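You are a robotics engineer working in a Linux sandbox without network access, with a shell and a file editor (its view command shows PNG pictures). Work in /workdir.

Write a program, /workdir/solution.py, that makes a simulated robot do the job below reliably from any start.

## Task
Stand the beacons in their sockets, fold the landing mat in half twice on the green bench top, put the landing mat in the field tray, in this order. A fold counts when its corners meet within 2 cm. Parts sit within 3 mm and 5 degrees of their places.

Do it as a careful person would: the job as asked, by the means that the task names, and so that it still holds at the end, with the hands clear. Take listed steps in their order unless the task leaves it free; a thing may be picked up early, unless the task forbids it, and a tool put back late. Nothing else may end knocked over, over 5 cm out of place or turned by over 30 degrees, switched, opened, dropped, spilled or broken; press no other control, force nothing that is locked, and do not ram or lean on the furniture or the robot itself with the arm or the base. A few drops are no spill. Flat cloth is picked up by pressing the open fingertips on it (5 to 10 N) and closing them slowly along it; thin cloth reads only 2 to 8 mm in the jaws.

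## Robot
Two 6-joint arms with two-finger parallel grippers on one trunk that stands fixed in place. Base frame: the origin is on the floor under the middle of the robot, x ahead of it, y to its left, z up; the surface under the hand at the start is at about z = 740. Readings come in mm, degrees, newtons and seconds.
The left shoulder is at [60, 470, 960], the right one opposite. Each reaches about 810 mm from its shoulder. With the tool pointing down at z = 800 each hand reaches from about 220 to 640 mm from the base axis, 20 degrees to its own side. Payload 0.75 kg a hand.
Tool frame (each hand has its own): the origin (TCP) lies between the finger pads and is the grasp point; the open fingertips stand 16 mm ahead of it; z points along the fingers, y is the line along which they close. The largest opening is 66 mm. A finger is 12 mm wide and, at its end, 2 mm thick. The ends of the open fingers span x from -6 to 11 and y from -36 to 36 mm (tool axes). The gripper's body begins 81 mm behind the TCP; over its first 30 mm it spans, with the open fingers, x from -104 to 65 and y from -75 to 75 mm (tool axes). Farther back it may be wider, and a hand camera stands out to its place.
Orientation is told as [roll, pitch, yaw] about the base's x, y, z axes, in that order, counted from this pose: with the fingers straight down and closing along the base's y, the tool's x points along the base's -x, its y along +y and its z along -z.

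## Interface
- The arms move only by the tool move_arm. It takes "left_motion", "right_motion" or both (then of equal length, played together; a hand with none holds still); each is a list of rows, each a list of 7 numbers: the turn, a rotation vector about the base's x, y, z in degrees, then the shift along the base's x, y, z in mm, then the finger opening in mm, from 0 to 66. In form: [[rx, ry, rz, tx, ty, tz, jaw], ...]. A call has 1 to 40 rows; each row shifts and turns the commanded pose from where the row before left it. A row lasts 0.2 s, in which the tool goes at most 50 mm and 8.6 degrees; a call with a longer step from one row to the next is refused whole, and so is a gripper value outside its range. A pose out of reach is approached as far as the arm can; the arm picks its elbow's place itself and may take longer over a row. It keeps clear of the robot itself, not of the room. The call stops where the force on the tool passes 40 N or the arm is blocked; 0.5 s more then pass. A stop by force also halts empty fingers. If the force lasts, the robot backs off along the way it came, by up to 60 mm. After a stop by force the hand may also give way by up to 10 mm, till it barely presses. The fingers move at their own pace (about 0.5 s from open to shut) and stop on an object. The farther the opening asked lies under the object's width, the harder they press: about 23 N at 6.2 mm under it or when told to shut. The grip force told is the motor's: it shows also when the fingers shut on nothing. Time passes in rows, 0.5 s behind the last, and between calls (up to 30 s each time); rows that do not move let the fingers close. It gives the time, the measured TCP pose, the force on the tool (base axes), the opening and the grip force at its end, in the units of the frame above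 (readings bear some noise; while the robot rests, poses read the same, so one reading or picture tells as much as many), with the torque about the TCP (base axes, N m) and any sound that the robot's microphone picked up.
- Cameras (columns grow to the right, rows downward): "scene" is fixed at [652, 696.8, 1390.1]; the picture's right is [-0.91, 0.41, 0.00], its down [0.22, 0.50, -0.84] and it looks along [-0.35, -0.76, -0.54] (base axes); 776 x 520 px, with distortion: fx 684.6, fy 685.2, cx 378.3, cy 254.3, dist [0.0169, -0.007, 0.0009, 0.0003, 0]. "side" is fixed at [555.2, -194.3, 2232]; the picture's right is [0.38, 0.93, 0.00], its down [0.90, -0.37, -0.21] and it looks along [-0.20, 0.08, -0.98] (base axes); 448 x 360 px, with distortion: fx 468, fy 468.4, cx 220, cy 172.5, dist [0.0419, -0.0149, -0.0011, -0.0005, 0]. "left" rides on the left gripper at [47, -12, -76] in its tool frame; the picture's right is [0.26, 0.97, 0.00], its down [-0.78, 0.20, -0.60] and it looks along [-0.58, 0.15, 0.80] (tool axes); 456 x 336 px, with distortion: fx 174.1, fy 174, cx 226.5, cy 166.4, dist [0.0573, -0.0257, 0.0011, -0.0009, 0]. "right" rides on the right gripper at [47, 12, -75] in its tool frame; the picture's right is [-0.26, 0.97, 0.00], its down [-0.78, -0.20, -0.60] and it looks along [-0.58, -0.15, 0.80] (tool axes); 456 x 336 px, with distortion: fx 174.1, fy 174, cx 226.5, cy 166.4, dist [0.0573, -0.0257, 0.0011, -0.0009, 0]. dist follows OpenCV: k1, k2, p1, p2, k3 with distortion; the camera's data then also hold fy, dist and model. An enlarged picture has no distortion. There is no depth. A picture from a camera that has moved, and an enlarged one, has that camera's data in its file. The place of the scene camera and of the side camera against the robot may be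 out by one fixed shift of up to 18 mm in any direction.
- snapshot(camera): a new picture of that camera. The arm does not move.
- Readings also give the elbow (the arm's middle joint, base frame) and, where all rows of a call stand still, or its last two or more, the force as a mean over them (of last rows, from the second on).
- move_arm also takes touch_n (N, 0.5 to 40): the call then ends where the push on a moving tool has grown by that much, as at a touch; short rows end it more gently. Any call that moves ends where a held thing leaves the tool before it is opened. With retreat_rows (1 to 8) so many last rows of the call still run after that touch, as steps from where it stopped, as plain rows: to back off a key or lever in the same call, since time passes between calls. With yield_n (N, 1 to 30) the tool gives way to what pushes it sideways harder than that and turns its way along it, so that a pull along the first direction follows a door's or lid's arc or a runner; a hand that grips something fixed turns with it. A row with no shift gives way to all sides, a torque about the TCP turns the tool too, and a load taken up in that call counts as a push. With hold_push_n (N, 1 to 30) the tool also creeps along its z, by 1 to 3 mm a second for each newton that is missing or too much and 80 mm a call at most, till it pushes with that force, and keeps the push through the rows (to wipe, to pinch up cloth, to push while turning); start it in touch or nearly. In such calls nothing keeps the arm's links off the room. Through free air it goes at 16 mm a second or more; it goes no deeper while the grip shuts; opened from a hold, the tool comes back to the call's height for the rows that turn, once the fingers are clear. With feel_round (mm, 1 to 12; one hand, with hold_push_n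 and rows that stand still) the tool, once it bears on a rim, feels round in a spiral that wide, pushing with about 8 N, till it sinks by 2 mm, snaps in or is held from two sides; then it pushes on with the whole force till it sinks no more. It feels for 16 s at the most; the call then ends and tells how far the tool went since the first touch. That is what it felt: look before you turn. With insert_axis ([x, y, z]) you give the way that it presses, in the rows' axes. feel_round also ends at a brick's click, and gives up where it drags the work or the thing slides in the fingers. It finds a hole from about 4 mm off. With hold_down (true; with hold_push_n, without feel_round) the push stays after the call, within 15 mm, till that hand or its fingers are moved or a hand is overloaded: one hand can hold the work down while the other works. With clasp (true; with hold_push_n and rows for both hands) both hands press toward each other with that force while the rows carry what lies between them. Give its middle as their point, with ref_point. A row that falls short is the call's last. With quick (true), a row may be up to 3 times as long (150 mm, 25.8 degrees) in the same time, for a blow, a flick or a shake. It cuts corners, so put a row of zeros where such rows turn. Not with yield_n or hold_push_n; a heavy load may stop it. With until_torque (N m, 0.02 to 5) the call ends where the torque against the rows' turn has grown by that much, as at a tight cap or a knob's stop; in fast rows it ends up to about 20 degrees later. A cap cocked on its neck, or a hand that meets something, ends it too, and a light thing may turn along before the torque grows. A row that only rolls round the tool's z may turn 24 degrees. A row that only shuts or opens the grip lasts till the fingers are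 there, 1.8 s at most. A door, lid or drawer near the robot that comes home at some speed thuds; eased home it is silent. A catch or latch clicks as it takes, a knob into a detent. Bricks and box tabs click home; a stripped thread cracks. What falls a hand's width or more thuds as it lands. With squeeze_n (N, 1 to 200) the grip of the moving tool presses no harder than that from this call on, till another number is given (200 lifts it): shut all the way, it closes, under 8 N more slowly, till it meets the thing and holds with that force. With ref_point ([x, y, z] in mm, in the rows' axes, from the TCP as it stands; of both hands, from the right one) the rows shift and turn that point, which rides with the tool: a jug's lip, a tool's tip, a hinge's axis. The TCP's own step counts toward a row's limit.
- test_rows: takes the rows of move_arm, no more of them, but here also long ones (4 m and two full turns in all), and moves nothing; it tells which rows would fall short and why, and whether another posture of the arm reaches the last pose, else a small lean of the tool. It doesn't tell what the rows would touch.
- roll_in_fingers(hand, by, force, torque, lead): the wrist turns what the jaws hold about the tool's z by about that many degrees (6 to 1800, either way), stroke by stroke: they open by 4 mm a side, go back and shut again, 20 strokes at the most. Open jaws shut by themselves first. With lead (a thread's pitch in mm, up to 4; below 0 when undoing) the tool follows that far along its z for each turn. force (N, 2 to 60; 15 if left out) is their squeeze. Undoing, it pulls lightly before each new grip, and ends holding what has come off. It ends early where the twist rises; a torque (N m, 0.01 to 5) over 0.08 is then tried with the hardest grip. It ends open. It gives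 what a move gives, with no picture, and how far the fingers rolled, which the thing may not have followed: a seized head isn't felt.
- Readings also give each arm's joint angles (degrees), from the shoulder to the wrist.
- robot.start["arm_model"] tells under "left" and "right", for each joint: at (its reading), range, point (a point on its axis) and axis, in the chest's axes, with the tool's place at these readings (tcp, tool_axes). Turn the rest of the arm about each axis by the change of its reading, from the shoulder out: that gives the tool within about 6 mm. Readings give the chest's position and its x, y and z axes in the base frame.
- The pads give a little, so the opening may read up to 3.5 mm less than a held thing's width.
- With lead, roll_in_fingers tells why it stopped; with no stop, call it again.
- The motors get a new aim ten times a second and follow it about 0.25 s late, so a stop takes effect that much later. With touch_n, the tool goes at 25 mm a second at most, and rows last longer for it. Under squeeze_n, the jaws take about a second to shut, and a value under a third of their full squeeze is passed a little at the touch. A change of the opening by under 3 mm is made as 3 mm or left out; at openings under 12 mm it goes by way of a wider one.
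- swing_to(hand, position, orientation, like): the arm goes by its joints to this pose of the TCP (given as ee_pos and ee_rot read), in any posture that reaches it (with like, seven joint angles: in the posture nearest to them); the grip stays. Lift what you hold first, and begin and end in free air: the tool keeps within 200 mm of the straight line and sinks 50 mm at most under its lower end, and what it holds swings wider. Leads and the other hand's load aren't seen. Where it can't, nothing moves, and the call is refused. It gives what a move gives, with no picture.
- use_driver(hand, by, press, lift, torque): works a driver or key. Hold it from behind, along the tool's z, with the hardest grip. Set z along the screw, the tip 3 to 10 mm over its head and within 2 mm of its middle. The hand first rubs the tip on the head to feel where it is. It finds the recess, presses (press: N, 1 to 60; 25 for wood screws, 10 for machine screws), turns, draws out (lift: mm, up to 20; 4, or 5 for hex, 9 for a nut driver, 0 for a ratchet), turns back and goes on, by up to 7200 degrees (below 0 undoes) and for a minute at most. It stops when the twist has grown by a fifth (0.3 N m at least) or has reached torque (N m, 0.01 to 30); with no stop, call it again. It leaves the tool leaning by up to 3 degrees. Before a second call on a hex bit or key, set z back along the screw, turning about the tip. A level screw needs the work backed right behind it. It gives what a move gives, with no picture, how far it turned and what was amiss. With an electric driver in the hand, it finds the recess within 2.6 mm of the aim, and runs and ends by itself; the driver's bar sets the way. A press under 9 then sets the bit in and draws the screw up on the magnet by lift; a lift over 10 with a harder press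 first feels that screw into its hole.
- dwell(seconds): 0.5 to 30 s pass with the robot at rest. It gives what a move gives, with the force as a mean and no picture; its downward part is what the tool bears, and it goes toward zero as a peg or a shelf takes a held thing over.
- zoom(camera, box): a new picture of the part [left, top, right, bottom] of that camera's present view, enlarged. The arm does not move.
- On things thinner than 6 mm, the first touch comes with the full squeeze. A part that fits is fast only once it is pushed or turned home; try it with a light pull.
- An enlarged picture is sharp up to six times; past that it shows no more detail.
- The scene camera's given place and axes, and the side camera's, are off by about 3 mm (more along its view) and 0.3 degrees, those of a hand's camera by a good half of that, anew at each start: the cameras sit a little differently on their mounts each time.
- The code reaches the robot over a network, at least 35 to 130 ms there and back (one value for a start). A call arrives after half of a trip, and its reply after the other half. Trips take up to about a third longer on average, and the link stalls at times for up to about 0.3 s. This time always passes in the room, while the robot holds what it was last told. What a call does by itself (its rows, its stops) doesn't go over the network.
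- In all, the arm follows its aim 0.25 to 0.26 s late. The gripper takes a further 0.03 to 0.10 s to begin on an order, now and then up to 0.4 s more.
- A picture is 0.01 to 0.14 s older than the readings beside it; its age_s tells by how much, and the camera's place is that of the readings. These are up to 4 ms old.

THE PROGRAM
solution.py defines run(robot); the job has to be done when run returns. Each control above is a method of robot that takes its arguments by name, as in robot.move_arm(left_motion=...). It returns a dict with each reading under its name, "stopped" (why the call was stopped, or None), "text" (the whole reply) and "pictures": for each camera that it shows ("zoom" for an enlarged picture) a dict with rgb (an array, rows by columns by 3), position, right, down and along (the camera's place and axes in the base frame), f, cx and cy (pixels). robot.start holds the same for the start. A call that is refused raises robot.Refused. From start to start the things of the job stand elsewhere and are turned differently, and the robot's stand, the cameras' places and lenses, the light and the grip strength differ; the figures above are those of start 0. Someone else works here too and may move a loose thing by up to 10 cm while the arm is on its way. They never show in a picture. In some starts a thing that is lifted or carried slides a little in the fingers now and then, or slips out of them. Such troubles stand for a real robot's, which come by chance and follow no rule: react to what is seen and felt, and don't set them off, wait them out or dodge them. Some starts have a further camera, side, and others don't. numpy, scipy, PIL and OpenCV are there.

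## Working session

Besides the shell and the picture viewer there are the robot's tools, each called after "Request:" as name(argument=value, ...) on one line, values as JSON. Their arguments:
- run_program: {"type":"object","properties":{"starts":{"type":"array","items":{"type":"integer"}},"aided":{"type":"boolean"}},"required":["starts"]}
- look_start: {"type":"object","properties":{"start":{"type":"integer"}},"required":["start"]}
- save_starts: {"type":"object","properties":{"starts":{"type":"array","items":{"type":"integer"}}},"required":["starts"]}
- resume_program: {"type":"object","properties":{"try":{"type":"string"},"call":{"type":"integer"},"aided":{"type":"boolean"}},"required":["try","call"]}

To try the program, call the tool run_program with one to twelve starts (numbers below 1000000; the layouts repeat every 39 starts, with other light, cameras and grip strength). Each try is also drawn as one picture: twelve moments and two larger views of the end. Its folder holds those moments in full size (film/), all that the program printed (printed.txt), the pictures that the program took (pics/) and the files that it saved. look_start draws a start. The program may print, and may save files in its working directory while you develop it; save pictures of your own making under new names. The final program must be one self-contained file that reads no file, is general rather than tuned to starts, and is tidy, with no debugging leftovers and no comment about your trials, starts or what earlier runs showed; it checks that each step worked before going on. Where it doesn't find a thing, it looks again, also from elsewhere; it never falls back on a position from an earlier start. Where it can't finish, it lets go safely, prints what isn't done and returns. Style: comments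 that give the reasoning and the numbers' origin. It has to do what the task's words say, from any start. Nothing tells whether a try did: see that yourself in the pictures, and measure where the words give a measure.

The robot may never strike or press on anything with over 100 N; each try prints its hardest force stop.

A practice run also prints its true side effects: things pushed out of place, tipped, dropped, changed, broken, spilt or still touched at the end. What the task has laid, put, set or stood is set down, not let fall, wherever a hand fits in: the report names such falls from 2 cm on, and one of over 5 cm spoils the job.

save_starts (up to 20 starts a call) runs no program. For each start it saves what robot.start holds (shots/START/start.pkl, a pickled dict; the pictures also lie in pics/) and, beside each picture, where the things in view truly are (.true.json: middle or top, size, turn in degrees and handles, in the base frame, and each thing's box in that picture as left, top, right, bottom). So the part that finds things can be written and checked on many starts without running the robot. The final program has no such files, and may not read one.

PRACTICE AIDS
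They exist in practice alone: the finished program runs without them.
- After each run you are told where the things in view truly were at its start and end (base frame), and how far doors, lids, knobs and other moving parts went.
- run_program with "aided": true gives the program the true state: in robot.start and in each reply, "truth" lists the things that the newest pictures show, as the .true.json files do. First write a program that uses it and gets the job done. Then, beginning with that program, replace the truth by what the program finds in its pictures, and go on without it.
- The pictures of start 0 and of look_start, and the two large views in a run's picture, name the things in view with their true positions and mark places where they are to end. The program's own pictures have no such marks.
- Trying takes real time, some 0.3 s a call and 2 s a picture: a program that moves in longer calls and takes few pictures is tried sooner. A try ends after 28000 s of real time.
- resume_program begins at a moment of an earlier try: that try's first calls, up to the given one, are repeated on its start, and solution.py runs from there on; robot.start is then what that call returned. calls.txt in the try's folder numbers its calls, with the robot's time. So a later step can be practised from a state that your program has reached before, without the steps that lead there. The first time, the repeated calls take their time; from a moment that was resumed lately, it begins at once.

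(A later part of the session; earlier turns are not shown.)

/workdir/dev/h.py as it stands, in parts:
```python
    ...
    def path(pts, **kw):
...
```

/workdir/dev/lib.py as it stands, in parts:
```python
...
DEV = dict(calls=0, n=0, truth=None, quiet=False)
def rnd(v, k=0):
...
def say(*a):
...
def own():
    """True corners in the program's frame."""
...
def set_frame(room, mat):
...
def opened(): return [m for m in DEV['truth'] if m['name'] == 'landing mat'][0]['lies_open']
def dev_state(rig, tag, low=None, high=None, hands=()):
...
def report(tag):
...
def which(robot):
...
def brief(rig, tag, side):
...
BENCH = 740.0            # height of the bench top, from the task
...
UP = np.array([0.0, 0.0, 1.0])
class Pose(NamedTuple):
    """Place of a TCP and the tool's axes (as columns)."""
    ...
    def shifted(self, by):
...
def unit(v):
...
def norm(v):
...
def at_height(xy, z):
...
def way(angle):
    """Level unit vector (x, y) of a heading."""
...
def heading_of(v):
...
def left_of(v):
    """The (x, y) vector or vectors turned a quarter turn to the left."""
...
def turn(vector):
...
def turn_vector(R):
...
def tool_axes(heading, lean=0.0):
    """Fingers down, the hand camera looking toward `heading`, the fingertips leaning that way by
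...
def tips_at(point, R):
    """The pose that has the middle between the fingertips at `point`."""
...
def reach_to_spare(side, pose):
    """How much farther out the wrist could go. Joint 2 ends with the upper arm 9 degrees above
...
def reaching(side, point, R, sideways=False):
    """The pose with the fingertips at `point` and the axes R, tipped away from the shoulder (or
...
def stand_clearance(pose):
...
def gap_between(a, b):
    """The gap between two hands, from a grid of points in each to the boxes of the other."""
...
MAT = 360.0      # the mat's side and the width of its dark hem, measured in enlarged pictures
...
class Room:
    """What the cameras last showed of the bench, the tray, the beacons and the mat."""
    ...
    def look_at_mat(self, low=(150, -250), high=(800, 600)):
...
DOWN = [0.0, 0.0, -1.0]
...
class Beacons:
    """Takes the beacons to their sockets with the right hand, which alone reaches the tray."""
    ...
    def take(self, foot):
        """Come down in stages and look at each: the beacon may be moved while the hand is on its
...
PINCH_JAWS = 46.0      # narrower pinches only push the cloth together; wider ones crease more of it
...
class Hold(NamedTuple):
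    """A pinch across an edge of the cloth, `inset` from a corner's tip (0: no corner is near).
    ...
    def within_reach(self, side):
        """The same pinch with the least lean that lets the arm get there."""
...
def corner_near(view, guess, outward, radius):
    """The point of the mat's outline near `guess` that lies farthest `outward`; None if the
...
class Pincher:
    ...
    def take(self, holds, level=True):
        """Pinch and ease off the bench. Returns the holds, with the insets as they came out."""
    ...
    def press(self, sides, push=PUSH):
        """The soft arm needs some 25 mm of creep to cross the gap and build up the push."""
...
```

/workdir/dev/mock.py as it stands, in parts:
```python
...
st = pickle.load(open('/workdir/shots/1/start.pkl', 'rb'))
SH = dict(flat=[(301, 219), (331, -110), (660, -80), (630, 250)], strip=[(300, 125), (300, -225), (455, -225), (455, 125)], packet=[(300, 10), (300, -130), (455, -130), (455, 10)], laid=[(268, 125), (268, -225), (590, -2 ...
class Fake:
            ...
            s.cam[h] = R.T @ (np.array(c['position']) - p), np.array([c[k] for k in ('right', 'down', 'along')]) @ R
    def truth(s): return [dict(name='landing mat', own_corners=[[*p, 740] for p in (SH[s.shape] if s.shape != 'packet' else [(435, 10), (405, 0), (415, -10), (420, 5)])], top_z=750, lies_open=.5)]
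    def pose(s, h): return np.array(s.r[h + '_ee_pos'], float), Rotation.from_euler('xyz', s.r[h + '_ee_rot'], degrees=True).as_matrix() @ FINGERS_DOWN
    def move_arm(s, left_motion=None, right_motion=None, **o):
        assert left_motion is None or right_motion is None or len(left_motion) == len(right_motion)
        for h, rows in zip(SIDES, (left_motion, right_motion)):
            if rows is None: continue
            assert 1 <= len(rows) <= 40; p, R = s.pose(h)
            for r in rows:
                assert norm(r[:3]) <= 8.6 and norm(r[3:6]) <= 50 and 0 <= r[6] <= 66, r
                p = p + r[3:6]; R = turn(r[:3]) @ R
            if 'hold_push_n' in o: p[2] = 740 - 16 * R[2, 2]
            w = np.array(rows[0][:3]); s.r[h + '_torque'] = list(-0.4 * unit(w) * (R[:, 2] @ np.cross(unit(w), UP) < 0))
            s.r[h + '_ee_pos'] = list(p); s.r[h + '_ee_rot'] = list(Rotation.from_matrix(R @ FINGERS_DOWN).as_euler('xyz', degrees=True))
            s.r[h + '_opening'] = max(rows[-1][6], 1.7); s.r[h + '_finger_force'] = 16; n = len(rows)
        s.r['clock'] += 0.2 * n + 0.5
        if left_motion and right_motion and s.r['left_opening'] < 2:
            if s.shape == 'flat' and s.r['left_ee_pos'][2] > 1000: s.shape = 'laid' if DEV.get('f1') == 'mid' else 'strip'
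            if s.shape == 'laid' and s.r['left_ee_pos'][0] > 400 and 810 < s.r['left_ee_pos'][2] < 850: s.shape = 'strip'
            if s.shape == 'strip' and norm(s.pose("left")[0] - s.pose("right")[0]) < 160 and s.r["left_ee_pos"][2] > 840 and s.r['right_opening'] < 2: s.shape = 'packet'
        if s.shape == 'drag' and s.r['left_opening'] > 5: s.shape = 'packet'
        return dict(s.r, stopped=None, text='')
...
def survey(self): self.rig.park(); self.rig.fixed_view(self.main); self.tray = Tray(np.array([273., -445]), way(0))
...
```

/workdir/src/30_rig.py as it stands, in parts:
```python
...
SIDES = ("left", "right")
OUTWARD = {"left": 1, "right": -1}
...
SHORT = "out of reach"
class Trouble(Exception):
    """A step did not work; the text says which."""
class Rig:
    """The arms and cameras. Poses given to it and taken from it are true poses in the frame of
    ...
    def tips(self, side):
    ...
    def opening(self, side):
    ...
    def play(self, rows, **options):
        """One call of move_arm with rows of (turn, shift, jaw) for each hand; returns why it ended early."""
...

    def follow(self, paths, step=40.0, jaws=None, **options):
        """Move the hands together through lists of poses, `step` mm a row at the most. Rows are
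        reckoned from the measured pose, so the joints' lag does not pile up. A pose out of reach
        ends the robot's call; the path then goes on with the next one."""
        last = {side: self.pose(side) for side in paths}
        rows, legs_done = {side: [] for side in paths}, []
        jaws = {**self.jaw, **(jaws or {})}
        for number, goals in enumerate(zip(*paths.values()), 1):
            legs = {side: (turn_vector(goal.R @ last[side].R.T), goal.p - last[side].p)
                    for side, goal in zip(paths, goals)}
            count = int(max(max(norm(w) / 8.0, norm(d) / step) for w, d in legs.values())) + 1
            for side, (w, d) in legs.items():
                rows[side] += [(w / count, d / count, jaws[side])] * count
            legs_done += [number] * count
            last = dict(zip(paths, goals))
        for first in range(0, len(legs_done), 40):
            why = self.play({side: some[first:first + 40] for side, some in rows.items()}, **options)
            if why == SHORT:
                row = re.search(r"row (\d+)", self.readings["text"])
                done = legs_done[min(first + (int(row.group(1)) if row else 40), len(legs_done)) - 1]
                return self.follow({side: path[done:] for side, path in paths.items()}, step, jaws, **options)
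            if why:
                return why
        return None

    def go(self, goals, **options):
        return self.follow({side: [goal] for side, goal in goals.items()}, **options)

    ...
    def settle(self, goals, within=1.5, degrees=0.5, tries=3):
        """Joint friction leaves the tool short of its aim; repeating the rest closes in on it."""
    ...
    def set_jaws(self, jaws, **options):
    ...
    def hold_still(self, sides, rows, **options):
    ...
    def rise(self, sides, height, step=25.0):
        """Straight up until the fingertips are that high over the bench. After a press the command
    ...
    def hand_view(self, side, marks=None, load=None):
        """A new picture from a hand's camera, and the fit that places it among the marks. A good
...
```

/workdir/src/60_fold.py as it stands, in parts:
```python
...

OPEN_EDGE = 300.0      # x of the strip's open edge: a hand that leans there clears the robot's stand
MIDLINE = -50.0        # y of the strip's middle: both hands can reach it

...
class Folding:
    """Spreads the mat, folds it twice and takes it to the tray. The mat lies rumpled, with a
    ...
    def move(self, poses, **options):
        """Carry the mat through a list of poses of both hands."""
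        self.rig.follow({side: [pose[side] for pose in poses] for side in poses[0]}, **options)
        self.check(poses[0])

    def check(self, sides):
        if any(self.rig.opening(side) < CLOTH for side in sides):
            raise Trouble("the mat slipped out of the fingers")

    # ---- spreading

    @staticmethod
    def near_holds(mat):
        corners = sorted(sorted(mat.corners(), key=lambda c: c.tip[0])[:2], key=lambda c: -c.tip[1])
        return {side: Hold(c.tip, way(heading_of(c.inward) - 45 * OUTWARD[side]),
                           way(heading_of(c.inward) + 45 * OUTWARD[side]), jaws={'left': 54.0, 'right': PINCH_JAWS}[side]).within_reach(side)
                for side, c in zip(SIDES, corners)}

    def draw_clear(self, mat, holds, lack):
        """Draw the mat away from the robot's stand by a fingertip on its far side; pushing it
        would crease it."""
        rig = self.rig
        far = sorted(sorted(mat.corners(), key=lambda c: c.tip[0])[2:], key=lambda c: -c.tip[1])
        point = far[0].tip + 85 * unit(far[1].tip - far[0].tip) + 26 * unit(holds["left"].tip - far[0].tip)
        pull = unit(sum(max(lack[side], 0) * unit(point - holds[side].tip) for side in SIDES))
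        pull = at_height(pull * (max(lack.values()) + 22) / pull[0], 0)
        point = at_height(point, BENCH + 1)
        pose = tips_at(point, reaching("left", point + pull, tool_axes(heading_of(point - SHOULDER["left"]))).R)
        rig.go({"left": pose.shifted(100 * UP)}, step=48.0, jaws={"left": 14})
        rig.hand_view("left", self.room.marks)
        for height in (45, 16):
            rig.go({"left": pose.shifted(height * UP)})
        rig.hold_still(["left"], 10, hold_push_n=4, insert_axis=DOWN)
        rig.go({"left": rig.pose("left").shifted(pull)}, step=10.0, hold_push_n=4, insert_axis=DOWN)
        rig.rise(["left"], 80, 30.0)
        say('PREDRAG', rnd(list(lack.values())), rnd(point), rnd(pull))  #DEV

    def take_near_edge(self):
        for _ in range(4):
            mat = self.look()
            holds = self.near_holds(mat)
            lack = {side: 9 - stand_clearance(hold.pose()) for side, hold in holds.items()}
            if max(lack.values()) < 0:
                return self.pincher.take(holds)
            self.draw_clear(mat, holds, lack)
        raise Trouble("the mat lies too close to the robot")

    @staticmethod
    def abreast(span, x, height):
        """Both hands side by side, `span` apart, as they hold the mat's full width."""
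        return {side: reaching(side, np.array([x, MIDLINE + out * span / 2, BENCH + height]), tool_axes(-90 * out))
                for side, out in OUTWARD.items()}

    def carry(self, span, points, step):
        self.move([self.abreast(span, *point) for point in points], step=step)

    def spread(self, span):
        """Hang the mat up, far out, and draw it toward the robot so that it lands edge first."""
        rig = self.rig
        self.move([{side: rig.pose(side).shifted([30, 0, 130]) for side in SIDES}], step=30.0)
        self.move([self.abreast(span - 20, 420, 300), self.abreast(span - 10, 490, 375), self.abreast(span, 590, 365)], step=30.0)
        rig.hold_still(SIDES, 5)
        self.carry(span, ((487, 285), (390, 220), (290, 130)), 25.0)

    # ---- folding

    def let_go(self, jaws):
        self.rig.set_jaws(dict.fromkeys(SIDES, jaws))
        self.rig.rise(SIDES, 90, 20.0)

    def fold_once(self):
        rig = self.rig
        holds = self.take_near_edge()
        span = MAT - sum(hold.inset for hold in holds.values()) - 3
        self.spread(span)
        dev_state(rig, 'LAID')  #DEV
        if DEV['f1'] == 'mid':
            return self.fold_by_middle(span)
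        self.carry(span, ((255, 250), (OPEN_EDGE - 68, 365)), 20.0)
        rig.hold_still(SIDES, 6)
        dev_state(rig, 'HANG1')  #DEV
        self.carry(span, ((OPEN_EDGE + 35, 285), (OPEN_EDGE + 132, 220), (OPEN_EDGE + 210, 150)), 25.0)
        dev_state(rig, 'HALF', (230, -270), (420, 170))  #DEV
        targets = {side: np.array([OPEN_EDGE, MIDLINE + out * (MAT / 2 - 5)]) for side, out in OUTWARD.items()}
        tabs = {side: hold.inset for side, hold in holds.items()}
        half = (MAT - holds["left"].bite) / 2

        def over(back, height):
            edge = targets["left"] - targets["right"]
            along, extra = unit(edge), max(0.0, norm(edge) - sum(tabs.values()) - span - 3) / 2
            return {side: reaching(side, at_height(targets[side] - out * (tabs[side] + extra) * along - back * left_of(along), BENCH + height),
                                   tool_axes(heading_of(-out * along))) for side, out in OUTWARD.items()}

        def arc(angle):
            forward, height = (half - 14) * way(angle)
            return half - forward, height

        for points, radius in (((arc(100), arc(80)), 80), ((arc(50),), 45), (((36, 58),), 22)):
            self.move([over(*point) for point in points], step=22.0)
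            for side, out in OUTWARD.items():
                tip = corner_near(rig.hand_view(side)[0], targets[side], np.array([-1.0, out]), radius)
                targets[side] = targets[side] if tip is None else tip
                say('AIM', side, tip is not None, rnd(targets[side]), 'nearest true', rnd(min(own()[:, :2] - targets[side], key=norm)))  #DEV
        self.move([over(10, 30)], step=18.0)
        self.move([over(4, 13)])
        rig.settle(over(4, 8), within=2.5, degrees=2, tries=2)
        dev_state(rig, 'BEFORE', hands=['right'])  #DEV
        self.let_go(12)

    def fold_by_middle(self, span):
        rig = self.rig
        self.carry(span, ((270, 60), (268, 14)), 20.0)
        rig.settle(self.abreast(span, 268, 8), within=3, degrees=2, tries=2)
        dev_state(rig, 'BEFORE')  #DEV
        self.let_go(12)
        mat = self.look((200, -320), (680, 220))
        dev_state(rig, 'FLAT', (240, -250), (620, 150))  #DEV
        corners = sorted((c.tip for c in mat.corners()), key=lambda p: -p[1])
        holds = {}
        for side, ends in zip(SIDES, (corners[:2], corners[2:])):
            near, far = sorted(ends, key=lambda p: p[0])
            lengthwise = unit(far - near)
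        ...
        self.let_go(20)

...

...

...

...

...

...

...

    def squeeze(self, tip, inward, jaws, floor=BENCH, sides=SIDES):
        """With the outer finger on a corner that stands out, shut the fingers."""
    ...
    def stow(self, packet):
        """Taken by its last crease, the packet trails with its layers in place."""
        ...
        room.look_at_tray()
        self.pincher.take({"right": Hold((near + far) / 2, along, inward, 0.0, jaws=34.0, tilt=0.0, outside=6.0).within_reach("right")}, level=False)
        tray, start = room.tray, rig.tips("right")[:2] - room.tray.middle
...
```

```bash
cd /workdir && python3 - <<'E'
import re
s = open('src/30_rig.py').read()
old = s[s.index("    def follow(self, paths"):s.index("    def go(self, goals")]
new = '''    def follow(self, paths, step=40.0, jaws=None, again=0, **options):
        """Move the hands together through lists of poses, `step` mm a row at the most. Rows are
        reckoned from the measured pose, so the joints' lag does not pile up. A pose out of reach
        ends the robot's call; the path then goes on with the next one. In free air the path may
        be taken up `again` after a stop: a stretched arm's force reading jumps now and then."""
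        last = {side: self.pose(side) for side in paths}
        rows, leg_of_row = {side: [] for side in paths}, []
        jaws = {**self.jaw, **(jaws or {})}
        for number, goals in enumerate(zip(*paths.values())):
            legs = {side: (turn_vector(goal.R @ last[side].R.T), goal.p - last[side].p)
                    for side, goal in zip(paths, goals)}
            count = int(max(max(norm(w) / 8.0, norm(d) / step) for w, d in legs.values())) + 1
            for side, (w, d) in legs.items():
                rows[side] += [(w / count, d / count, jaws[side])] * count
            leg_of_row += [number] * count
            last = dict(zip(paths, goals))
        for first in range(0, len(leg_of_row), 40):
            why = self.play({side: some[first:first + 40] for side, some in rows.items()}, **options)
            if why == SHORT or why and again:
                row = re.search(r"row (\\d+)", self.readings["text"])
                leg = leg_of_row[min(first + (int(row.group(1)) if row else 40), len(leg_of_row)) - 1]
                rest = {side: path[leg + (why == SHORT):] for side, path in paths.items()}
                return self.follow(rest, step, jaws, again - (why != SHORT), **options)
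            if why:
                return why
        return None

'''
open('src/30_rig.py', 'w').write(s.replace(old, new))

s = open('src/60_fold.py').read()
s = s.replace('''OPEN_EDGE = 300.0      # x of the strip's open edge: a hand that leans there clears the robot's stand
MIDLINE = -50.0        # y of the strip's middle: both hands can reach it''',
'''OPEN_EDGE = 318.0      # x of the strip's open edge: a hand that leans there clears the robot's stand
MIDLINE = 118.0        # y of the strip's middle: both hands can reach its right end''')
s = s.replace("for side in poses[0]}, **options)", "for side in poses[0]}, again=2, **options)")
s = s.replace("jaws={'left': 54.0, 'right': PINCH_JAWS}[side])", "jaws=54.0, outside=-6.0)")
a, b = s.index("    @staticmethod\n    def abreast"), s.index("    def squeeze(")
s = s[:a] + '''    @staticmethod
    def abreast(span, y, x, height):
        """Both hands side by side, `span` apart, as they hold the mat's full width."""
        return {side: reaching(side, np.array([x, y + out * span / 2, BENCH + height]), tool_axes(-90 * out))
                for side, out in OUTWARD.items()}

    def carry(self, span, y, points, step):
        self.move([self.abreast(span, y, *point) for point in points], step=step)

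    def spread(self, span):
        """Hang the mat up, far out, and draw it toward the robot so that it lands edge first."""
        rig = self.rig
        self.move([{side: rig.pose(side).shifted([30, 0, 130]) for side in SIDES}], step=30.0)
        self.move([self.abreast(span - 20, 60, 420, 290), self.abreast(span - 10, 10, 490, 365), self.abreast(span, 10, 590, 355)], step=30.0)
        rig.hold_still(SIDES, 5)
        self.carry(span, 10, ((487, 275), (390, 210), (290, 125)), 25.0)

    # ---- folding

    def let_go(self, jaws):
        self.rig.set_jaws(dict.fromkeys(SIDES, jaws))
        self.rig.rise(SIDES, 90, 20.0)

    def fold_once(self):
        rig = self.rig
        holds = self.take_near_edge()
        span = MAT - sum(hold.inset for hold in holds.values()) - 3
        self.spread(span)
        dev_state(rig, 'LAID')  #DEV
        self.move([self.abreast(span, 10, 255, 240), self.abreast(span, 30, 235, 345), self.abreast(span, MIDLINE, 228, 340)], step=20.0)
        rig.hold_still(SIDES, 7)
        dev_state(rig, 'HANG1')  #DEV
        self.carry(span, MIDLINE, ((331, 260), (428, 195), (505, 135), (OPEN_EDGE + 255, 118)), 25.0)
        dev_state(rig, 'HALF', (230, -100), (420, 340))  #DEV
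        targets = {side: np.array([OPEN_EDGE, MIDLINE + out * (MAT / 2 - 5)]) for side, out in OUTWARD.items()}
        tabs = {side: hold.inset for side, hold in holds.items()}
        half = (MAT - holds["left"].bite) / 2

        def over(back, height):
            edge = targets["left"] - targets["right"]
            along, extra = unit(edge), max(0.0, norm(edge) - sum(tabs.values()) - span - 3) / 2
            return {side: reaching(side, at_height(targets[side] - out * (tabs[side] + extra) * along - back * left_of(along), BENCH + height),
                                   tool_axes(heading_of(-out * along))) for side, out in OUTWARD.items()}

        def arc(angle):
            forward, height = (half - 14) * way(angle)
            return half - forward, height

        for points, radius in (((arc(100), arc(80)), 80), ((arc(50),), 45), (((40, 58),), 22)):
            self.move([over(*point) for point in points], step=22.0)
            for side, out in OUTWARD.items():
                tip = corner_near(rig.hand_view(side)[0], targets[side], np.array([-1.0, out]), radius)
                targets[side] = targets[side] if tip is None else tip
                say('AIM', side, tip is not None, rnd(targets[side]), 'nearest true', rnd(min(own()[:, :2] - targets[side], key=norm)))  #DEV
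        self.move([over(14, 30)], step=18.0)
        self.move([over(8, 13)])
        rig.settle(over(8, 8), within=2.5, degrees=2, tries=2)
        dev_state(rig, 'BEFORE', hands=['right'])  #DEV
        if not DEV['pinned']:
            return self.let_go(12)
        inward = at_height(-left_of(unit(targets["left"] - targets["right"])), 0)
        rig.play({side: [(-1.5 * np.cross(UP, inward), np.zeros(3), 0)] for side in SIDES})
        self.pincher.press(SIDES, 5.0)
        rig.play({side: [(np.zeros(3), 2.0 * inward, jaw) for jaw in range(4, 45, 4)] for side in SIDES}, hold_push_n=5.0, insert_axis=DOWN)
        dev_state(rig, 'PINNED', hands=['right'])  #DEV
        rig.rise(SIDES, 90, 20.0)

    def fold_again(self, strip):
        rig = self.rig
        corners = sorted((c.tip for c in strip.corners()), key=lambda p: p[1])
        (pair, crease), far_end = sorted(corners[:2], key=lambda p: p[0]), corners[2:]
        lengthwise = unit(sum(far_end) - crease - pair)
        across = -left_of(lengthwise)
        if DEV['far'] == 'end':
            hold, lag = Hold(crease, across, lengthwise, -15.0, jaws=48.0, outside=3.0), 36.0
        else:
            hold, lag = Hold(crease, lengthwise, -across, 11.0, jaws=32.0, tilt=0.0, outside=6.0), 0.0
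        hold = hold.within_reach("right")

        def straddle(corner, edge):
            along = way(np.clip(heading_of(edge), -10, 8))
            return Hold(corner + DEV['depth'] * edge, along, left_of(along), 0.0, 40.0, 40.0, 6.0, on_edge=False)

        waiting = straddle(pair, way(40)).pose(75)
        rig.go({"left": waiting.shifted([0, 150, 60]), "right": hold.pose(130)}, step=48.0, jaws={"left": 40.0})
        rig.go({"left": waiting}, step=48.0)
        rig.hand_view("left", self.room.marks)
        rig.go({"left": waiting.shifted([0, 0, 30])})
        say('F2 holds', rnd([pair, crease]), hold.lean, 'gap', rnd(gap_between(rig.pose('left'), hold.pose())), 'true', rnd(own()[1:3]))  #DEV
        hold = self.pincher.take({"right": hold}, level=DEV['far'] == 'end')["right"]
        brief(rig, 'EASED', 'right')  #DEV
        foot, peel, pull = DEV['peel']
        edge = norm(crease - pair) - (15 if DEV['far'] == 'end' else 26)
        f = way(heading_of(across) + foot)

        def peeled(share):
            out, up = (edge + pull * share) * np.sin(np.radians(foot)) * way(peel * share)
            point = at_height(pair + (edge + pull * share) * np.cos(np.radians(foot)) * f - out * left_of(f), BENCH + up)
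            return {"right": tips_at(point, turn([0, 20 * share, 0]) @ turn([25 * share, 0, 0]) @ tool_axes(heading_of(hold.along)))}

        self.move([peeled(share) for share in (0.5, 0.75, 1.0)], step=15.0)
        rig.settle(peeled(1.0), within=4, degrees=3, tries=1)
        dev_state(rig, 'PEEL', pair - [50, 60], pair + [130, 140], hands=['left'])  #DEV
        corner = own()[1:3, :2].mean(0)
        grasp = straddle(corner, unit(rig.tips("right")[:2] - corner))
        say('  gap', rnd([gap_between(grasp.pose(z), rig.pose('right')) for z in (0, 30, 60)]), 'spare', rnd(reach_to_spare('left', grasp.pose())), 'stand', rnd(stand_clearance(grasp.pose())))  #DEV
        for height in (60, 40, 26, 18, 12):
            rig.go({"left": grasp.pose(height)})
            if height == 40: dev_state(rig, 'OVER', hands=['left'])  #DEV
        self.pincher.press(["left"], 3.0)
        dev_state(rig, 'ASTRIDE', corner - [50, 60], corner + [130, 140], hands=['left']); say('  off', rnd(rig.tips('left')[:2] - grasp.edge))  #DEV
        rig.play({"left": [(np.zeros(3), np.zeros(3), jaw) for jaw in (32, 24, 16, 8, 0, 0)]}, hold_push_n=3.0, insert_axis=DOWN)
        rig.rise(["left"], 25, 12.0)
        dev_state(rig, 'GRASPED', corner - [50, 60], corner + [130, 140], hands=['left']); say('  jaws', rig.opening('left'), rnd(own()[1:3] + [0, 0, 740] - rig.tips('left')))  #DEV
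        self.check(SIDES)
        width = np.sqrt((edge - 14) ** 2 - lag ** 2)

        def both(point, height, behind=0.0, lean=36.0):
            points = {"left": point, "right": point + width * across + behind * lengthwise}
            axes = {"left": tool_axes(heading_of(across), lean), "right": tool_axes(heading_of(hold.along))}
            return {side: reaching(side, at_height(points[side], BENCH + height), axes[side], True) for side in SIDES}

        grip = rig.tips("left")[:2]
        drawn = grip - (grip[1] + 170) * lengthwise
        self.move([both(grip, 80, lag), both((grip + drawn) / 2, 135, lag), both(drawn, 170, lag)], step=20.0)
        dev_state(rig, 'DRAWN', drawn - [60, 40], drawn + [200, 320], hands=['left']); say('  rel', rnd(own()[1:3] + [0, 0, 740] - rig.tips('left')))  #DEV
        width = edge - 14
        target = own()[[0, 3], :2].mean(0)
        tab = 15.0

        def over(back, height, behind=0.0):
            return both(target + tab * across - back * lengthwise, height, behind)

        self.move([over(190, 158, lag / 2), over(140, 152, lag / 3), over(70, 112)], step=22.0)
        dev_state(rig, 'ARC', hands=['left'])  #DEV
        target = own()[[0, 3], :2].mean(0)
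        self.move([over(34, 62), over(14, 30)], step=18.0)
        low = {"left": over(14, 26)["left"], "right": over(14, 12, 6.0)["right"]}
        rig.settle(low, within=4, degrees=3, tries=2)
        dev_state(rig, 'LOW', hands=['left', 'right']); say('  off', rnd([rig.pose(s).p - low[s].p for s in SIDES]))  #DEV
        rig.set_jaws({"right": 14})
        rig.rise(["right"], 70, 20.0)
        rig.go({"right": Pose(np.array([400.0, -330.0, 950.0]), tool_axes(0))}, step=48.0)
        R = turn(-DEV['pitch'] * at_height(across, 0)) @ tool_axes(heading_of(across))
        self.move([{"left": tips_at(at_height(target + tab * across - 14 * lengthwise, BENCH + 26), R)}], step=18.0)
        dev_state(rig, 'UPRIGHT', target - [60, 200], target + [200, 60], hands=['left']); say('  rel', rnd(own()[1:3] + [0, 0, 740] - rig.tips('left')))  #DEV
        target, tab = own()[[0, 3], :2].mean(0), np.clip((rig.tips("left")[:2] - own()[1:3, :2].mean(0)) @ across, 0, 30)
        place = {"left": tips_at(at_height(target + tab * across - 7 * lengthwise, BENCH + 10), R)}
        self.move([place])
        rig.settle(place, within=2.5, degrees=3, tries=2)
        dev_state(rig, 'PLACED', hands=['left']); say('  rel', rnd(own() + [0, 0, 740] - rig.tips('left')))  #DEV
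        rig.set_jaws({"left": 12})
        rig.go({"left": rig.pose("left").shifted(-45 * R[:, 2])}, step=12.0)
        rig.rise(["left"], 90, 20.0)

''' + s[b:]
s = s.replace('''jaws=34.0, tilt=0.0, outside=6.0).within_reach("right")}, level=False)''', '''jaws=DEV['stow'], tilt=3.5 * (DEV['stow'] > 50), outside=6.0).within_reach("right")}, level=DEV['stow'] > 50)''')
open('src/60_fold.py', 'w').write(s)
E
cat > dev/e26.py <<'E'
STARTS = [1, 17, 3, 6, 7, 20, 11, 14, 16, 19, 24, 33]
def run(robot):
    try: job(robot)
    except Trouble as t: say('GAVE UP', t); print('GAVE UP', t)
def job(robot):
    n = STARTS.index(which(robot)); DEV['quiet'] = True
    DEV['far'] = ('end', 'loop')[n % 2]; DEV['peel'] = ((35, 95, 8), (45, 90, 10), (35, 110, 22))[n // 2 % 3]; DEV['pinned'] = n >= 6
    DEV['depth'] = 22; DEV['pitch'] = (42, 25)[n // 3 % 2]; DEV['stow'] = (60.0, 44.0)[n // 2 % 2]
    say('VAR', *(DEV[k] for k in ('far', 'peel', 'pinned', 'pitch', 'stow')))
    rig = Rig(robot); room = Room(rig); room.survey(); set_frame(room, room.look_at_mat())
    Beacons(rig, room).run(); say('BEACONS done', rig.readings['clock'])
    f = Folding(rig, room)
    f.fold_once()
    strip = f.look((200, -140), (580, 380)); t = own(); dev_state(rig, 'F1', (270, -90), (510, 330))
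    say('FOLD1 err', rnd(t[0] - t[3]), rnd(t[1] - t[2]), 'open', opened())
    f.fold_again(strip)
    def look(tag, low=(200, -260), high=(580, 260)):
        packet = f.look(low, high); c = own()[:, :2].mean(0) + [70, -70]; dev_state(rig, tag, c - 125, c + 125); report(tag + '='); return packet
    packet = look('F2')
    if spread(own()) > 60: raise Trouble('fold 2')
    f.stow(packet); c = room.tray.middle; look('IN', c - 140, c + 140)
E
python3 - <<'E'
s=open('/workdir/dev/mock.py').read()
a=s.index('SH = dict'); b=s.index('\n',a)
s=s[:a]+"SH = dict(flat=[(301, 219), (331, -110), (660, -80), (630, 250)], strip=[(318, 290), (318, -55), (473, -55), (473, 290)], packet=[(318, 70), (318, -100), (473, -100), (473, 70)], drag=[(318, 70), (318, -100), (473, -100), (473, 70)])"+s[b:]
s=s.replace("(SH[s.shape] if s.shape != 'packet' else [(435, 10), (405, 0), (415, -10), (420, 5)])","dict(flat=SH['flat'], strip=[(318, 290), (318, -55), (320, -53), (320, 288)], drag=[(318, 70), (318, 60), (320, 60), (320, 70)], packet=[(318, 70), (318, 60), (320, 60), (320, 70)])[s.shape]")
a=s.index("            if s.shape == 'flat' and"); b=s.index("        if s.shape == 'drag' and s.r['left_opening']")
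s=s[:a]+"            if s.shape == 'flat' and s.r['left_ee_pos'][2] > 1000: s.shape = 'strip'\n            if s.shape == 'strip' and s.r['left_ee_pos'][1] < -120 and s.r['right_opening'] < 2: s.shape = 'drag'\n"+s[b:]
open('/workdir/dev/mock.py','w').write(s)
E
./build.py dev/e26.py && python3 dev/mock.py 0 7; grep -vE "^  (TRUE|fit|corner|edge|LEVEL)" /tmp/mock/log.txt | sed -n '/FOLD1/,/F2=/p' | cut -c1-190 | head -120
```

```text
/workdir/solution.py 1732 lines
GAVE UP the mat was not found
GAVE UP the mat was not found
FOLD1 err [-2, 2, 0] [-2, -2, 0] open 0.5
 57 t=59 l [325.8,108.4,887.2] [7.9,-39.7,2.9] F[0,1,0] o40.0 g16 | r [456.6,-33.0,885.9] [3.5,-5.0,-0.3] F[0,0,0] o12.0 g16   
 58 t=61 l [325.8,-41.6,827.2] [7.8,-39.7,3.0] F[0,1,0] o40.0 g16   
 60 t=61 l [325.8,-41.6,857.2] [7.8,-39.7,3.0] F[0,1,0] o40.0 g16   
F2 holds [[319, -53], [473, -53]] 5 gap 38 true [[318, -56, 0], [320, -54, 0]]
 61 t=62 r [456.6,-33.5,835.9] [5.5,-5.0,-0.5] F[0,0,0] o48.0 g16 squeeze_n  
 63 t=63 r [454.6,-35.5,800.9] [5.5,-5.0,-0.5] F[0,0,0] o48.0 g16   
 65 t=64 r [454.6,-35.4,783.9] [5.0,-5.0,-0.4] F[0,0,0] o48.0 g16   
 66 t=64 r [454.6,-35.3,775.9] [4.5,-5.0,-0.4] F[0,0,0] o48.0 g16   
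 67 t=65 r [454.6,-35.1,770.9] [4.0,-5.0,-0.3] F[0,0,0] o48.0 g16   
 68 t=66 r [454.6,-35.0,767.9] [3.5,-5.0,-0.3] F[0,0,0] o48.0 g16   
 69 t=69 r [454.6,-35.0,756.0] [3.5,-5.0,-0.3] F[0,0,0] o48.0 g16 hold_push_n hold_down  
 70 t=70 r [454.6,-35.0,756.0] [2.8,-5.0,-0.2] F[0,0,0] o48.0 g16 hold_push_n hold_down  
 71 t=71 r [454.6,-35.0,756.0] [2.1,-5.0,-0.2] F[0,0,0] o48.0 g16 hold_push_n hold_down  
 72 t=72 r [454.6,-35.0,756.0] [1.4,-5.0,-0.1] F[0,0,0] o48.0 g16 hold_push_n hold_down  
 73 t=73 r [454.6,-35.0,756.0] [0.7,-5.0,-0.1] F[0,0,0] o48.0 g16 hold_push_n hold_down  
 74 t=74 r [454.6,-35.0,756.0] [0.0,-5.0,-0.0] F[0,0,0] o48.0 g16 hold_push_n hold_down  
 75 t=75 r [454.6,-35.0,756.0] [-0.7,-5.0,0.1] F[0,0,0] o48.0 g16 hold_push_n hold_down  
 76 t=77 r [454.6,-35.0,755.9] [-0.7,-5.0,0.1] F[0,0,0] o1.7 g16 hold_push_n  
 77 t=78 r [454.6,-35.0,775.9] [-0.7,-5.0,0.1] F[0,0,0] o1.7 g16   
PINCH [('right', 1.7, 16, -15, [456, -35, 760])]
  EASED [[-137, 324, 0], [-138, -20, 0], [-136, -18, 0], [-135, 322, 0]] tips [456, -35, 20] spread 344
 79 t=81 r [418.4,15.3,837.6] [25.0,20.0,0.0] F[0,0,0] o1.7 g16   
PEEL [[319, 289, 0], [318, -56, 0], [320, -54, 0], [321, 287, 0]] tips [[336, -39, 105], [413, 22, 84]] far 340 open 0.5
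  gap [23, 19, 27] spare 17 stand 36
 83 t=82 l [326.3,-43.4,812.2] [7.8,-39.7,3.0] F[0,1,0] o40.0 g16   
 84 t=82 l [326.3,-43.4,792.2] [7.8,-39.7,3.0] F[0,1,0] o40.0 g16   
OVER [[319, 289, 0], [318, -56, 0], [320, -54, 0], [321, 287, 0]] tips [[336, -41, 40], [413, 22, 84]] far 340 open 0.5
 86 t=83 l [326.3,-43.4,778.2] [7.8,-39.7,3.0] F[0,1,0] o40.0 g16   
 87 t=84 l [326.3,-43.4,770.2] [7.8,-39.7,3.0] F[0,1,0] o40.0 g16   
 88 t=84 l [326.3,-43.4,764.2] [7.8,-39.7,3.0] F[0,1,0] o40.0 g16   
 89 t=87 l [326.3,-43.4,752.5] [7.8,-39.7,3.0] F[0,1,0] o40.0 g16 hold_push_n hold_down  
ASTRIDE [[319, 289, 0], [318, -56, 0], [320, -54, 0], [321, 287, 0]] tips [[336, -41, 0], [413, 22, 84]] far 340 open 0.5
  off [0, 0]
 93 t=89 l [326.3,-43.4,752.5] [7.8,-39.7,3.0] F[0,1,0] o1.7 g16 hold_push_n  
 94 t=90 l [326.3,-43.4,777.2] [7.8,-39.7,3.0] F[0,1,0] o1.7 g16   
GRASPED [[319, 289, 0], [318, -56, 0], [320, -54, 0], [321, 287, 0]] tips [[336, -41, 25], [413, 22, 84]] far 340 open 0.5
  jaws 1.7 [[-18, -15, -25], [-16, -13, -25]]
 98 t=93 l [326.9,-163.1,921.0] [-37.7,-29.9,21.1] F[0,1,0] o1.7 g16 | r [456.1,-134.0,926.0] [-0.0,0.0,-0.0] F[0,0,0] o1.7 g16   
DRAWN [[318, 69, 0], [318, 59, 0], [320, 59, 0], [320, 69, 0]] tips [[336, -170, 170], [456, -134, 170]] far 9 open 0.5
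  rel [[-18, 229, -170], [-16, 229, -170]]
 102 t=96 l [325.0,-0.8,864.9] [-0.0,-36.0,-0.0] F[0,1,0] o1.7 g16 | r [459.4,-5.2,867.4] [16.0,-0.0,0.0] F[0,0,0] o1.7 g16   
ARC [[318, 69, 0], [318, 59, 0], [320, 59, 0], [320, 69, 0]] tips [[334, -1, 112], [459, -1, 112]] far 9 open 0.5
 104 t=98 l [325.0,55.2,782.9] [0.0,-36.0,-0.0] F[0,1,0] o1.7 g16 | r [459.4,46.7,783.6] [32.0,-0.0,0.0] F[0,0,0] o1.7 g16   
 105 t=98 l [325.0,55.2,778.9] [-0.0,-36.0,0.0] F[0,1,0] o1.7 g16 | r [459.4,51.8,764.9] [36.0,-0.0,0.0] F[0,0,0] o1.7 g16   
LOW [[318, 69, 0], [318, 59, 0], [320, 59, 0], [320, 69, 0]] tips [[334, 55, 26], [459, 61, 12]] far 9 open 0.5
  off [[0, 0, 0], [0, 0, 0]]
 108 t=99 r [459.4,51.8,764.9] [36.0,-0.0,0.0] F[0,0,0] o14.0 g16   
 109 t=100 r [459.4,51.8,822.9] [36.0,-0.0,0.0] F[0,0,0] o14.0 g16   
 110 t=102 r [400.0,-330.0,950.0] [0.0,0.0,-0.0] F[0,0,0] o14.0 g16   
 111 t=104 l [334.4,65.9,777.9] [-42.0,0.0,0.0] F[0,1,0] o1.7 g16   
UPRIGHT [[318, 69, 0], [318, 59, 0], [320, 59, 0], [320, 69, 0]] tips [[334, 55, 26], [400, -330, 194]] far 9 open 0.5
  rel [[-16, 4, -26], [-14, 4, -26]]
 115 t=105 l [334.4,72.9,761.9] [-42.0,-0.0,0.0] F[0,1,0] o1.7 g16   
PLACED [[318, 69, 0], [318, 59, 0], [320, 59, 0], [320, 69, 0]] tips [[334, 62, 10], [400, -330, 194]] far 9 open 0.5
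  rel [[-16, 7, -10], [-16, -3, -10], [-14, -3, -10], [-14, 7, -10]]
 117 t=106 l [334.4,72.9,761.9] [-42.0,-0.0,0.0] F[0,1,0] o12.0 g16   
 118 t=107 l [334.4,103.0,795.3] [-42.0,-0.0,0.0] F[0,1,0] o12.0 g16   
 119 t=108 l [334.4,103.0,841.9] [-42.0,-0.0,0.0] F[0,1,0] o12.0 g16   
 120 t=112 l [235.0,625.0,1050.0] [-0.0,-0.0,-0.1] F[0,1,0] o12.0 g16 | r [235.0,-625.0,1050.0] [-0.0,0.0,0.0] F[0,0,0] o14.0 g16   
mat [[473, -98], [473, 68], [319, 68], [319, -98]] area 0.20 True
F2 [[318, 69, 0], [318, 59, 0], [320, 59, 0], [320, 69, 0]] tips [[235, 625, 294], [235, -625, 294]] far 9 open 0.5
F2= [[-1, 5, 0], [-1, -5, 0], [1, -5, 0], [1, 5, 0]] at [319, 64] spread 10 flat 10 open 0.5
FOLD1 err [-2, 2, 0] [-2, -2, 0] open 0.5
 208 t=65 l [325.8,108.4,887.2] [7.9,-39.7,2.9] F[0,1,0] o40.0 g16 | r [463.0,-43.4,885.9] [0.0,-5.0,90.0] F[0,0,0] o44.0 g16   
 209 t=66 l [325.8,-41.6,827.2] [7.8,-39.7,3.0] F[0,1,0] o40.0 g16   
 211 t=67 l [325.8,-41.6,857.2] [7.8,-39.7,3.0] F[0,1,0] o40.0 g16   
F2 holds [[319, -53], [473, -53]] 5 gap 59 true [[318, -56, 0], [320, -54, 0]]
 212 t=68 r [463.6,-43.4,835.9] [2.0,-5.0,89.8] F[0,0,0] o32.0 g16 squeeze_n  
 214 t=69 r [462.6,-45.4,800.9] [2.0,-5.0,89.8] F[0,0,0] o32.0 g16   
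 216 t=69 r [463.4,-45.4,783.9] [1.5,-5.0,89.9] F[0,0,0] o32.0 g16   
 217 t=70 r [463.3,-45.4,775.9] [1.0,-5.0,89.9] F[0,0,0] o32.0 g16   
 218 t=71 r [463.1,-45.4,770.9] [0.5,-5.0,90.0] F[0,0,0] o32.0 g16   
 219 t=72 r [463.0,-45.4,767.9] [-0.0,-5.0,90.0] F[0,0,0] o32.0 g16   
 220 t=75 r [463.0,-45.4,756.2] [-0.0,-5.0,90.0] F[0,0,0] o32.0 g16 hold_push_n hold_down  
 221 t=77 r [463.0,-45.4,756.2] [-0.0,-5.0,90.0] F[0,0,0] o1.7 g16 hold_push_n  
 222 t=78 r [463.0,-45.4,775.9] [-0.0,-5.0,90.0] F[0,0,0] o1.7 g16   
PINCH [('right', 1.7, 16, 11, [463, -44, 760])]
  EASED [[-144, 333, 0], [-145, -12, 0], [-143, -10, 0], [-142, 331, 0]] tips [463, -44, 20] spread 344
 224 t=80 r [411.3,9.7,831.3] [21.9,-23.4,80.9] F[0,0,0] o1.7 g16   
PEEL [[319, 289, 0], [318, -56, 0], [320, -54, 0], [321, 287, 0]] tips [[336, -39, 105], [406, 16, 78]] far 340 open 0.5
  gap [26, 7, 12] spare 17 stand 36
 228 t=80 l [326.3,-43.4,812.2] [7.8,-39.7,3.0] F[0,1,0] o40.0 g16   
 229 t=81 l [326.3,-43.4,792.2] [7.8,-39.7,3.0] F[0,1,0] o40.0 g16   
OVER [[319, 289, 0], [318, -56, 0], [320, -54, 0], [321, 287, 0]] tips [[336, -41, 40], [406, 16, 78]] far 340 open 0.5
 231 t=82 l [326.3,-43.4,778.2] [7.8,-39.7,3.0] F[0,1,0] o40.0 g16   
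 232 t=83 l [326.3,-43.4,770.2] [7.8,-39.7,3.0] F[0,1,0] o40.0 g16   
 233 t=83 l [326.3,-43.4,764.2] [7.8,-39.7,3.0] F[0,1,0] o40.0 g16   
 234 t=86 l [326.3,-43.4,752.5] [7.8,-39.7,3.0] F[0,1,0] o40.0 g16 hold_push_n hold_down  
ASTRIDE [[319, 289, 0], [318, -56, 0], [320, -54, 0], [321, 287, 0]] tips [[336, -41, 0], [406, 16, 78]] far 340 open 0.5
  off [0, 0]
 238 t=88 l [326.3,-43.4,752.5] [7.8,-39.7,3.0] F[0,1,0] o1.7 g16 hold_push_n  
 239 t=89 l [326.3,-43.4,777.2] [7.8,-39.7,3.0] F[0,1,0] o1.7 g16   
GRASPED [[319, 289, 0], [318, -56, 0], [320, -54, 0], [321, 287, 0]] tips [[336, -41, 25], [406, 16, 78]] far 340 open 0.5
  jaws 1.7 [[-18, -15, -25], [-16, -13, -25]]
 243 t=92 l [326.9,-163.1,921.0] [-37.7,-29.9,21.1] F[0,1,0] o1.7 g16 | r [450.3,-170.0,926.0] [0.0,0.0,90.0] F[0,0,0] o1.7 g16   
DRAWN [[318, 69, 0], [318, 59, 0], [320, 59, 0], [320, 69, 0]] tips [[336, -170, 170], [450, -170, 170]] far 9 open 0.5
  rel [[-18, 229, -170], [-16, 229, -170]]
 247 t=95 l [325.0,-0.8,864.9] [-0.0,-36.0,-0.0] F[0,1,0] o1.7 g16 | r [448.4,-4.1,867.7] [-0.0,-12.0,90.0] F[0,0,0] o1.7 g16   
ARC [[318, 69, 0], [318, 59, 0], [320, 59, 0], [320, 69, 0]] tips [[334, -1, 112], [448, -1, 112]] far 9 open 0.5
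 249 t=97 l [325.0,55.2,782.9] [0.0,-36.0,-0.0] F[0,1,0] o1.7 g16 | r [448.4,47.7,784.1] [-0.0,-28.0,90.0] F[0,0,0] o1.7 g16   
 250 t=97 l [325.0,55.2,778.9] [-0.0,-36.0,0.0] F[0,1,0] o1.7 g16 | r [448.4,52.7,765.6] [-0.0,-32.0,90.0] F[0,0,0] o1.7 g16   
LOW [[318, 69, 0], [318, 59, 0], [320, 59, 0], [320, 69, 0]] tips [[334, 55, 26], [448, 61, 12]] far 9 open 0.5
  off [[0, 0, 0], [0, 0, 0]]
 253 t=98 r [448.4,52.7,765.6] [-0.0,-32.0,90.0] F[0,0,0] o14.0 g16   
 254 t=99 r [448.4,52.7,823.6] [-0.0,-32.0,90.0] F[0,0,0] o14.0 g16   
 255 t=102 r [400.0,-330.0,950.0] [-0.0,0.1,0.0] F[0,0,0] o14.0 g16   
 256 t=104 l [334.4,65.9,777.9] [-42.0,0.0,0.0] F[0,1,0] o1.7 g16   
UPRIGHT [[318, 69, 0], [318, 59, 0], [320, 59, 0], [320, 69, 0]] tips [[334, 55, 26], [400, -330, 194]] far 9 open 0.5
  rel [[-16, 4, -26], [-14, 4, -26]]
 260 t=105 l [334.4,72.9,761.9] [-42.0,-0.0,0.0] F[0,1,0] o1.7 g16   
PLACED [[318, 69, 0], [318, 59, 0], [320, 59, 0], [320, 69, 0]] tips [[334, 62, 10], [400, -330, 194]] far 9 open 0.5
  rel [[-16, 7, -10], [-16, -3, -10], [-14, -3, -10], [-14, 7, -10]]
 262 t=105 l [334.4,72.9,761.9] [-42.0,-0.0,0.0] F[0,1,0] o12.0 g16   
 263 t=107 l [334.4,103.0,795.3] [-42.0,-0.0,0.0] F[0,1,0] o12.0 g16   
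 264 t=108 l [334.4,103.0,841.9] [-42.0,-0.0,0.0] F[0,1,0] o12.0 g16   
 265 t=111 l [235.0,625.0,1050.0] [-0.0,-0.0,-0.1] F[0,1,0] o12.0 g16 | r [235.0,-625.0,1050.0] [-0.0,-0.0,-0.0] F[0,0,0] o14.0 g16   
mat [[473, -98], [473, 68], [319, 68], [319, -98]] area 0.20 True
F2 [[318, 69, 0], [318, 59, 0], [320, 59, 0], [320, 69, 0]] tips [[235, 625, 294], [235, -625, 294]] far 9 open 0.5
F2= [[-1, 5, 0], [-1, -5, 0], [1, -5, 0], [1, 5, 0]] at [319, 64] spread 10 flat 10 open 0.5
```

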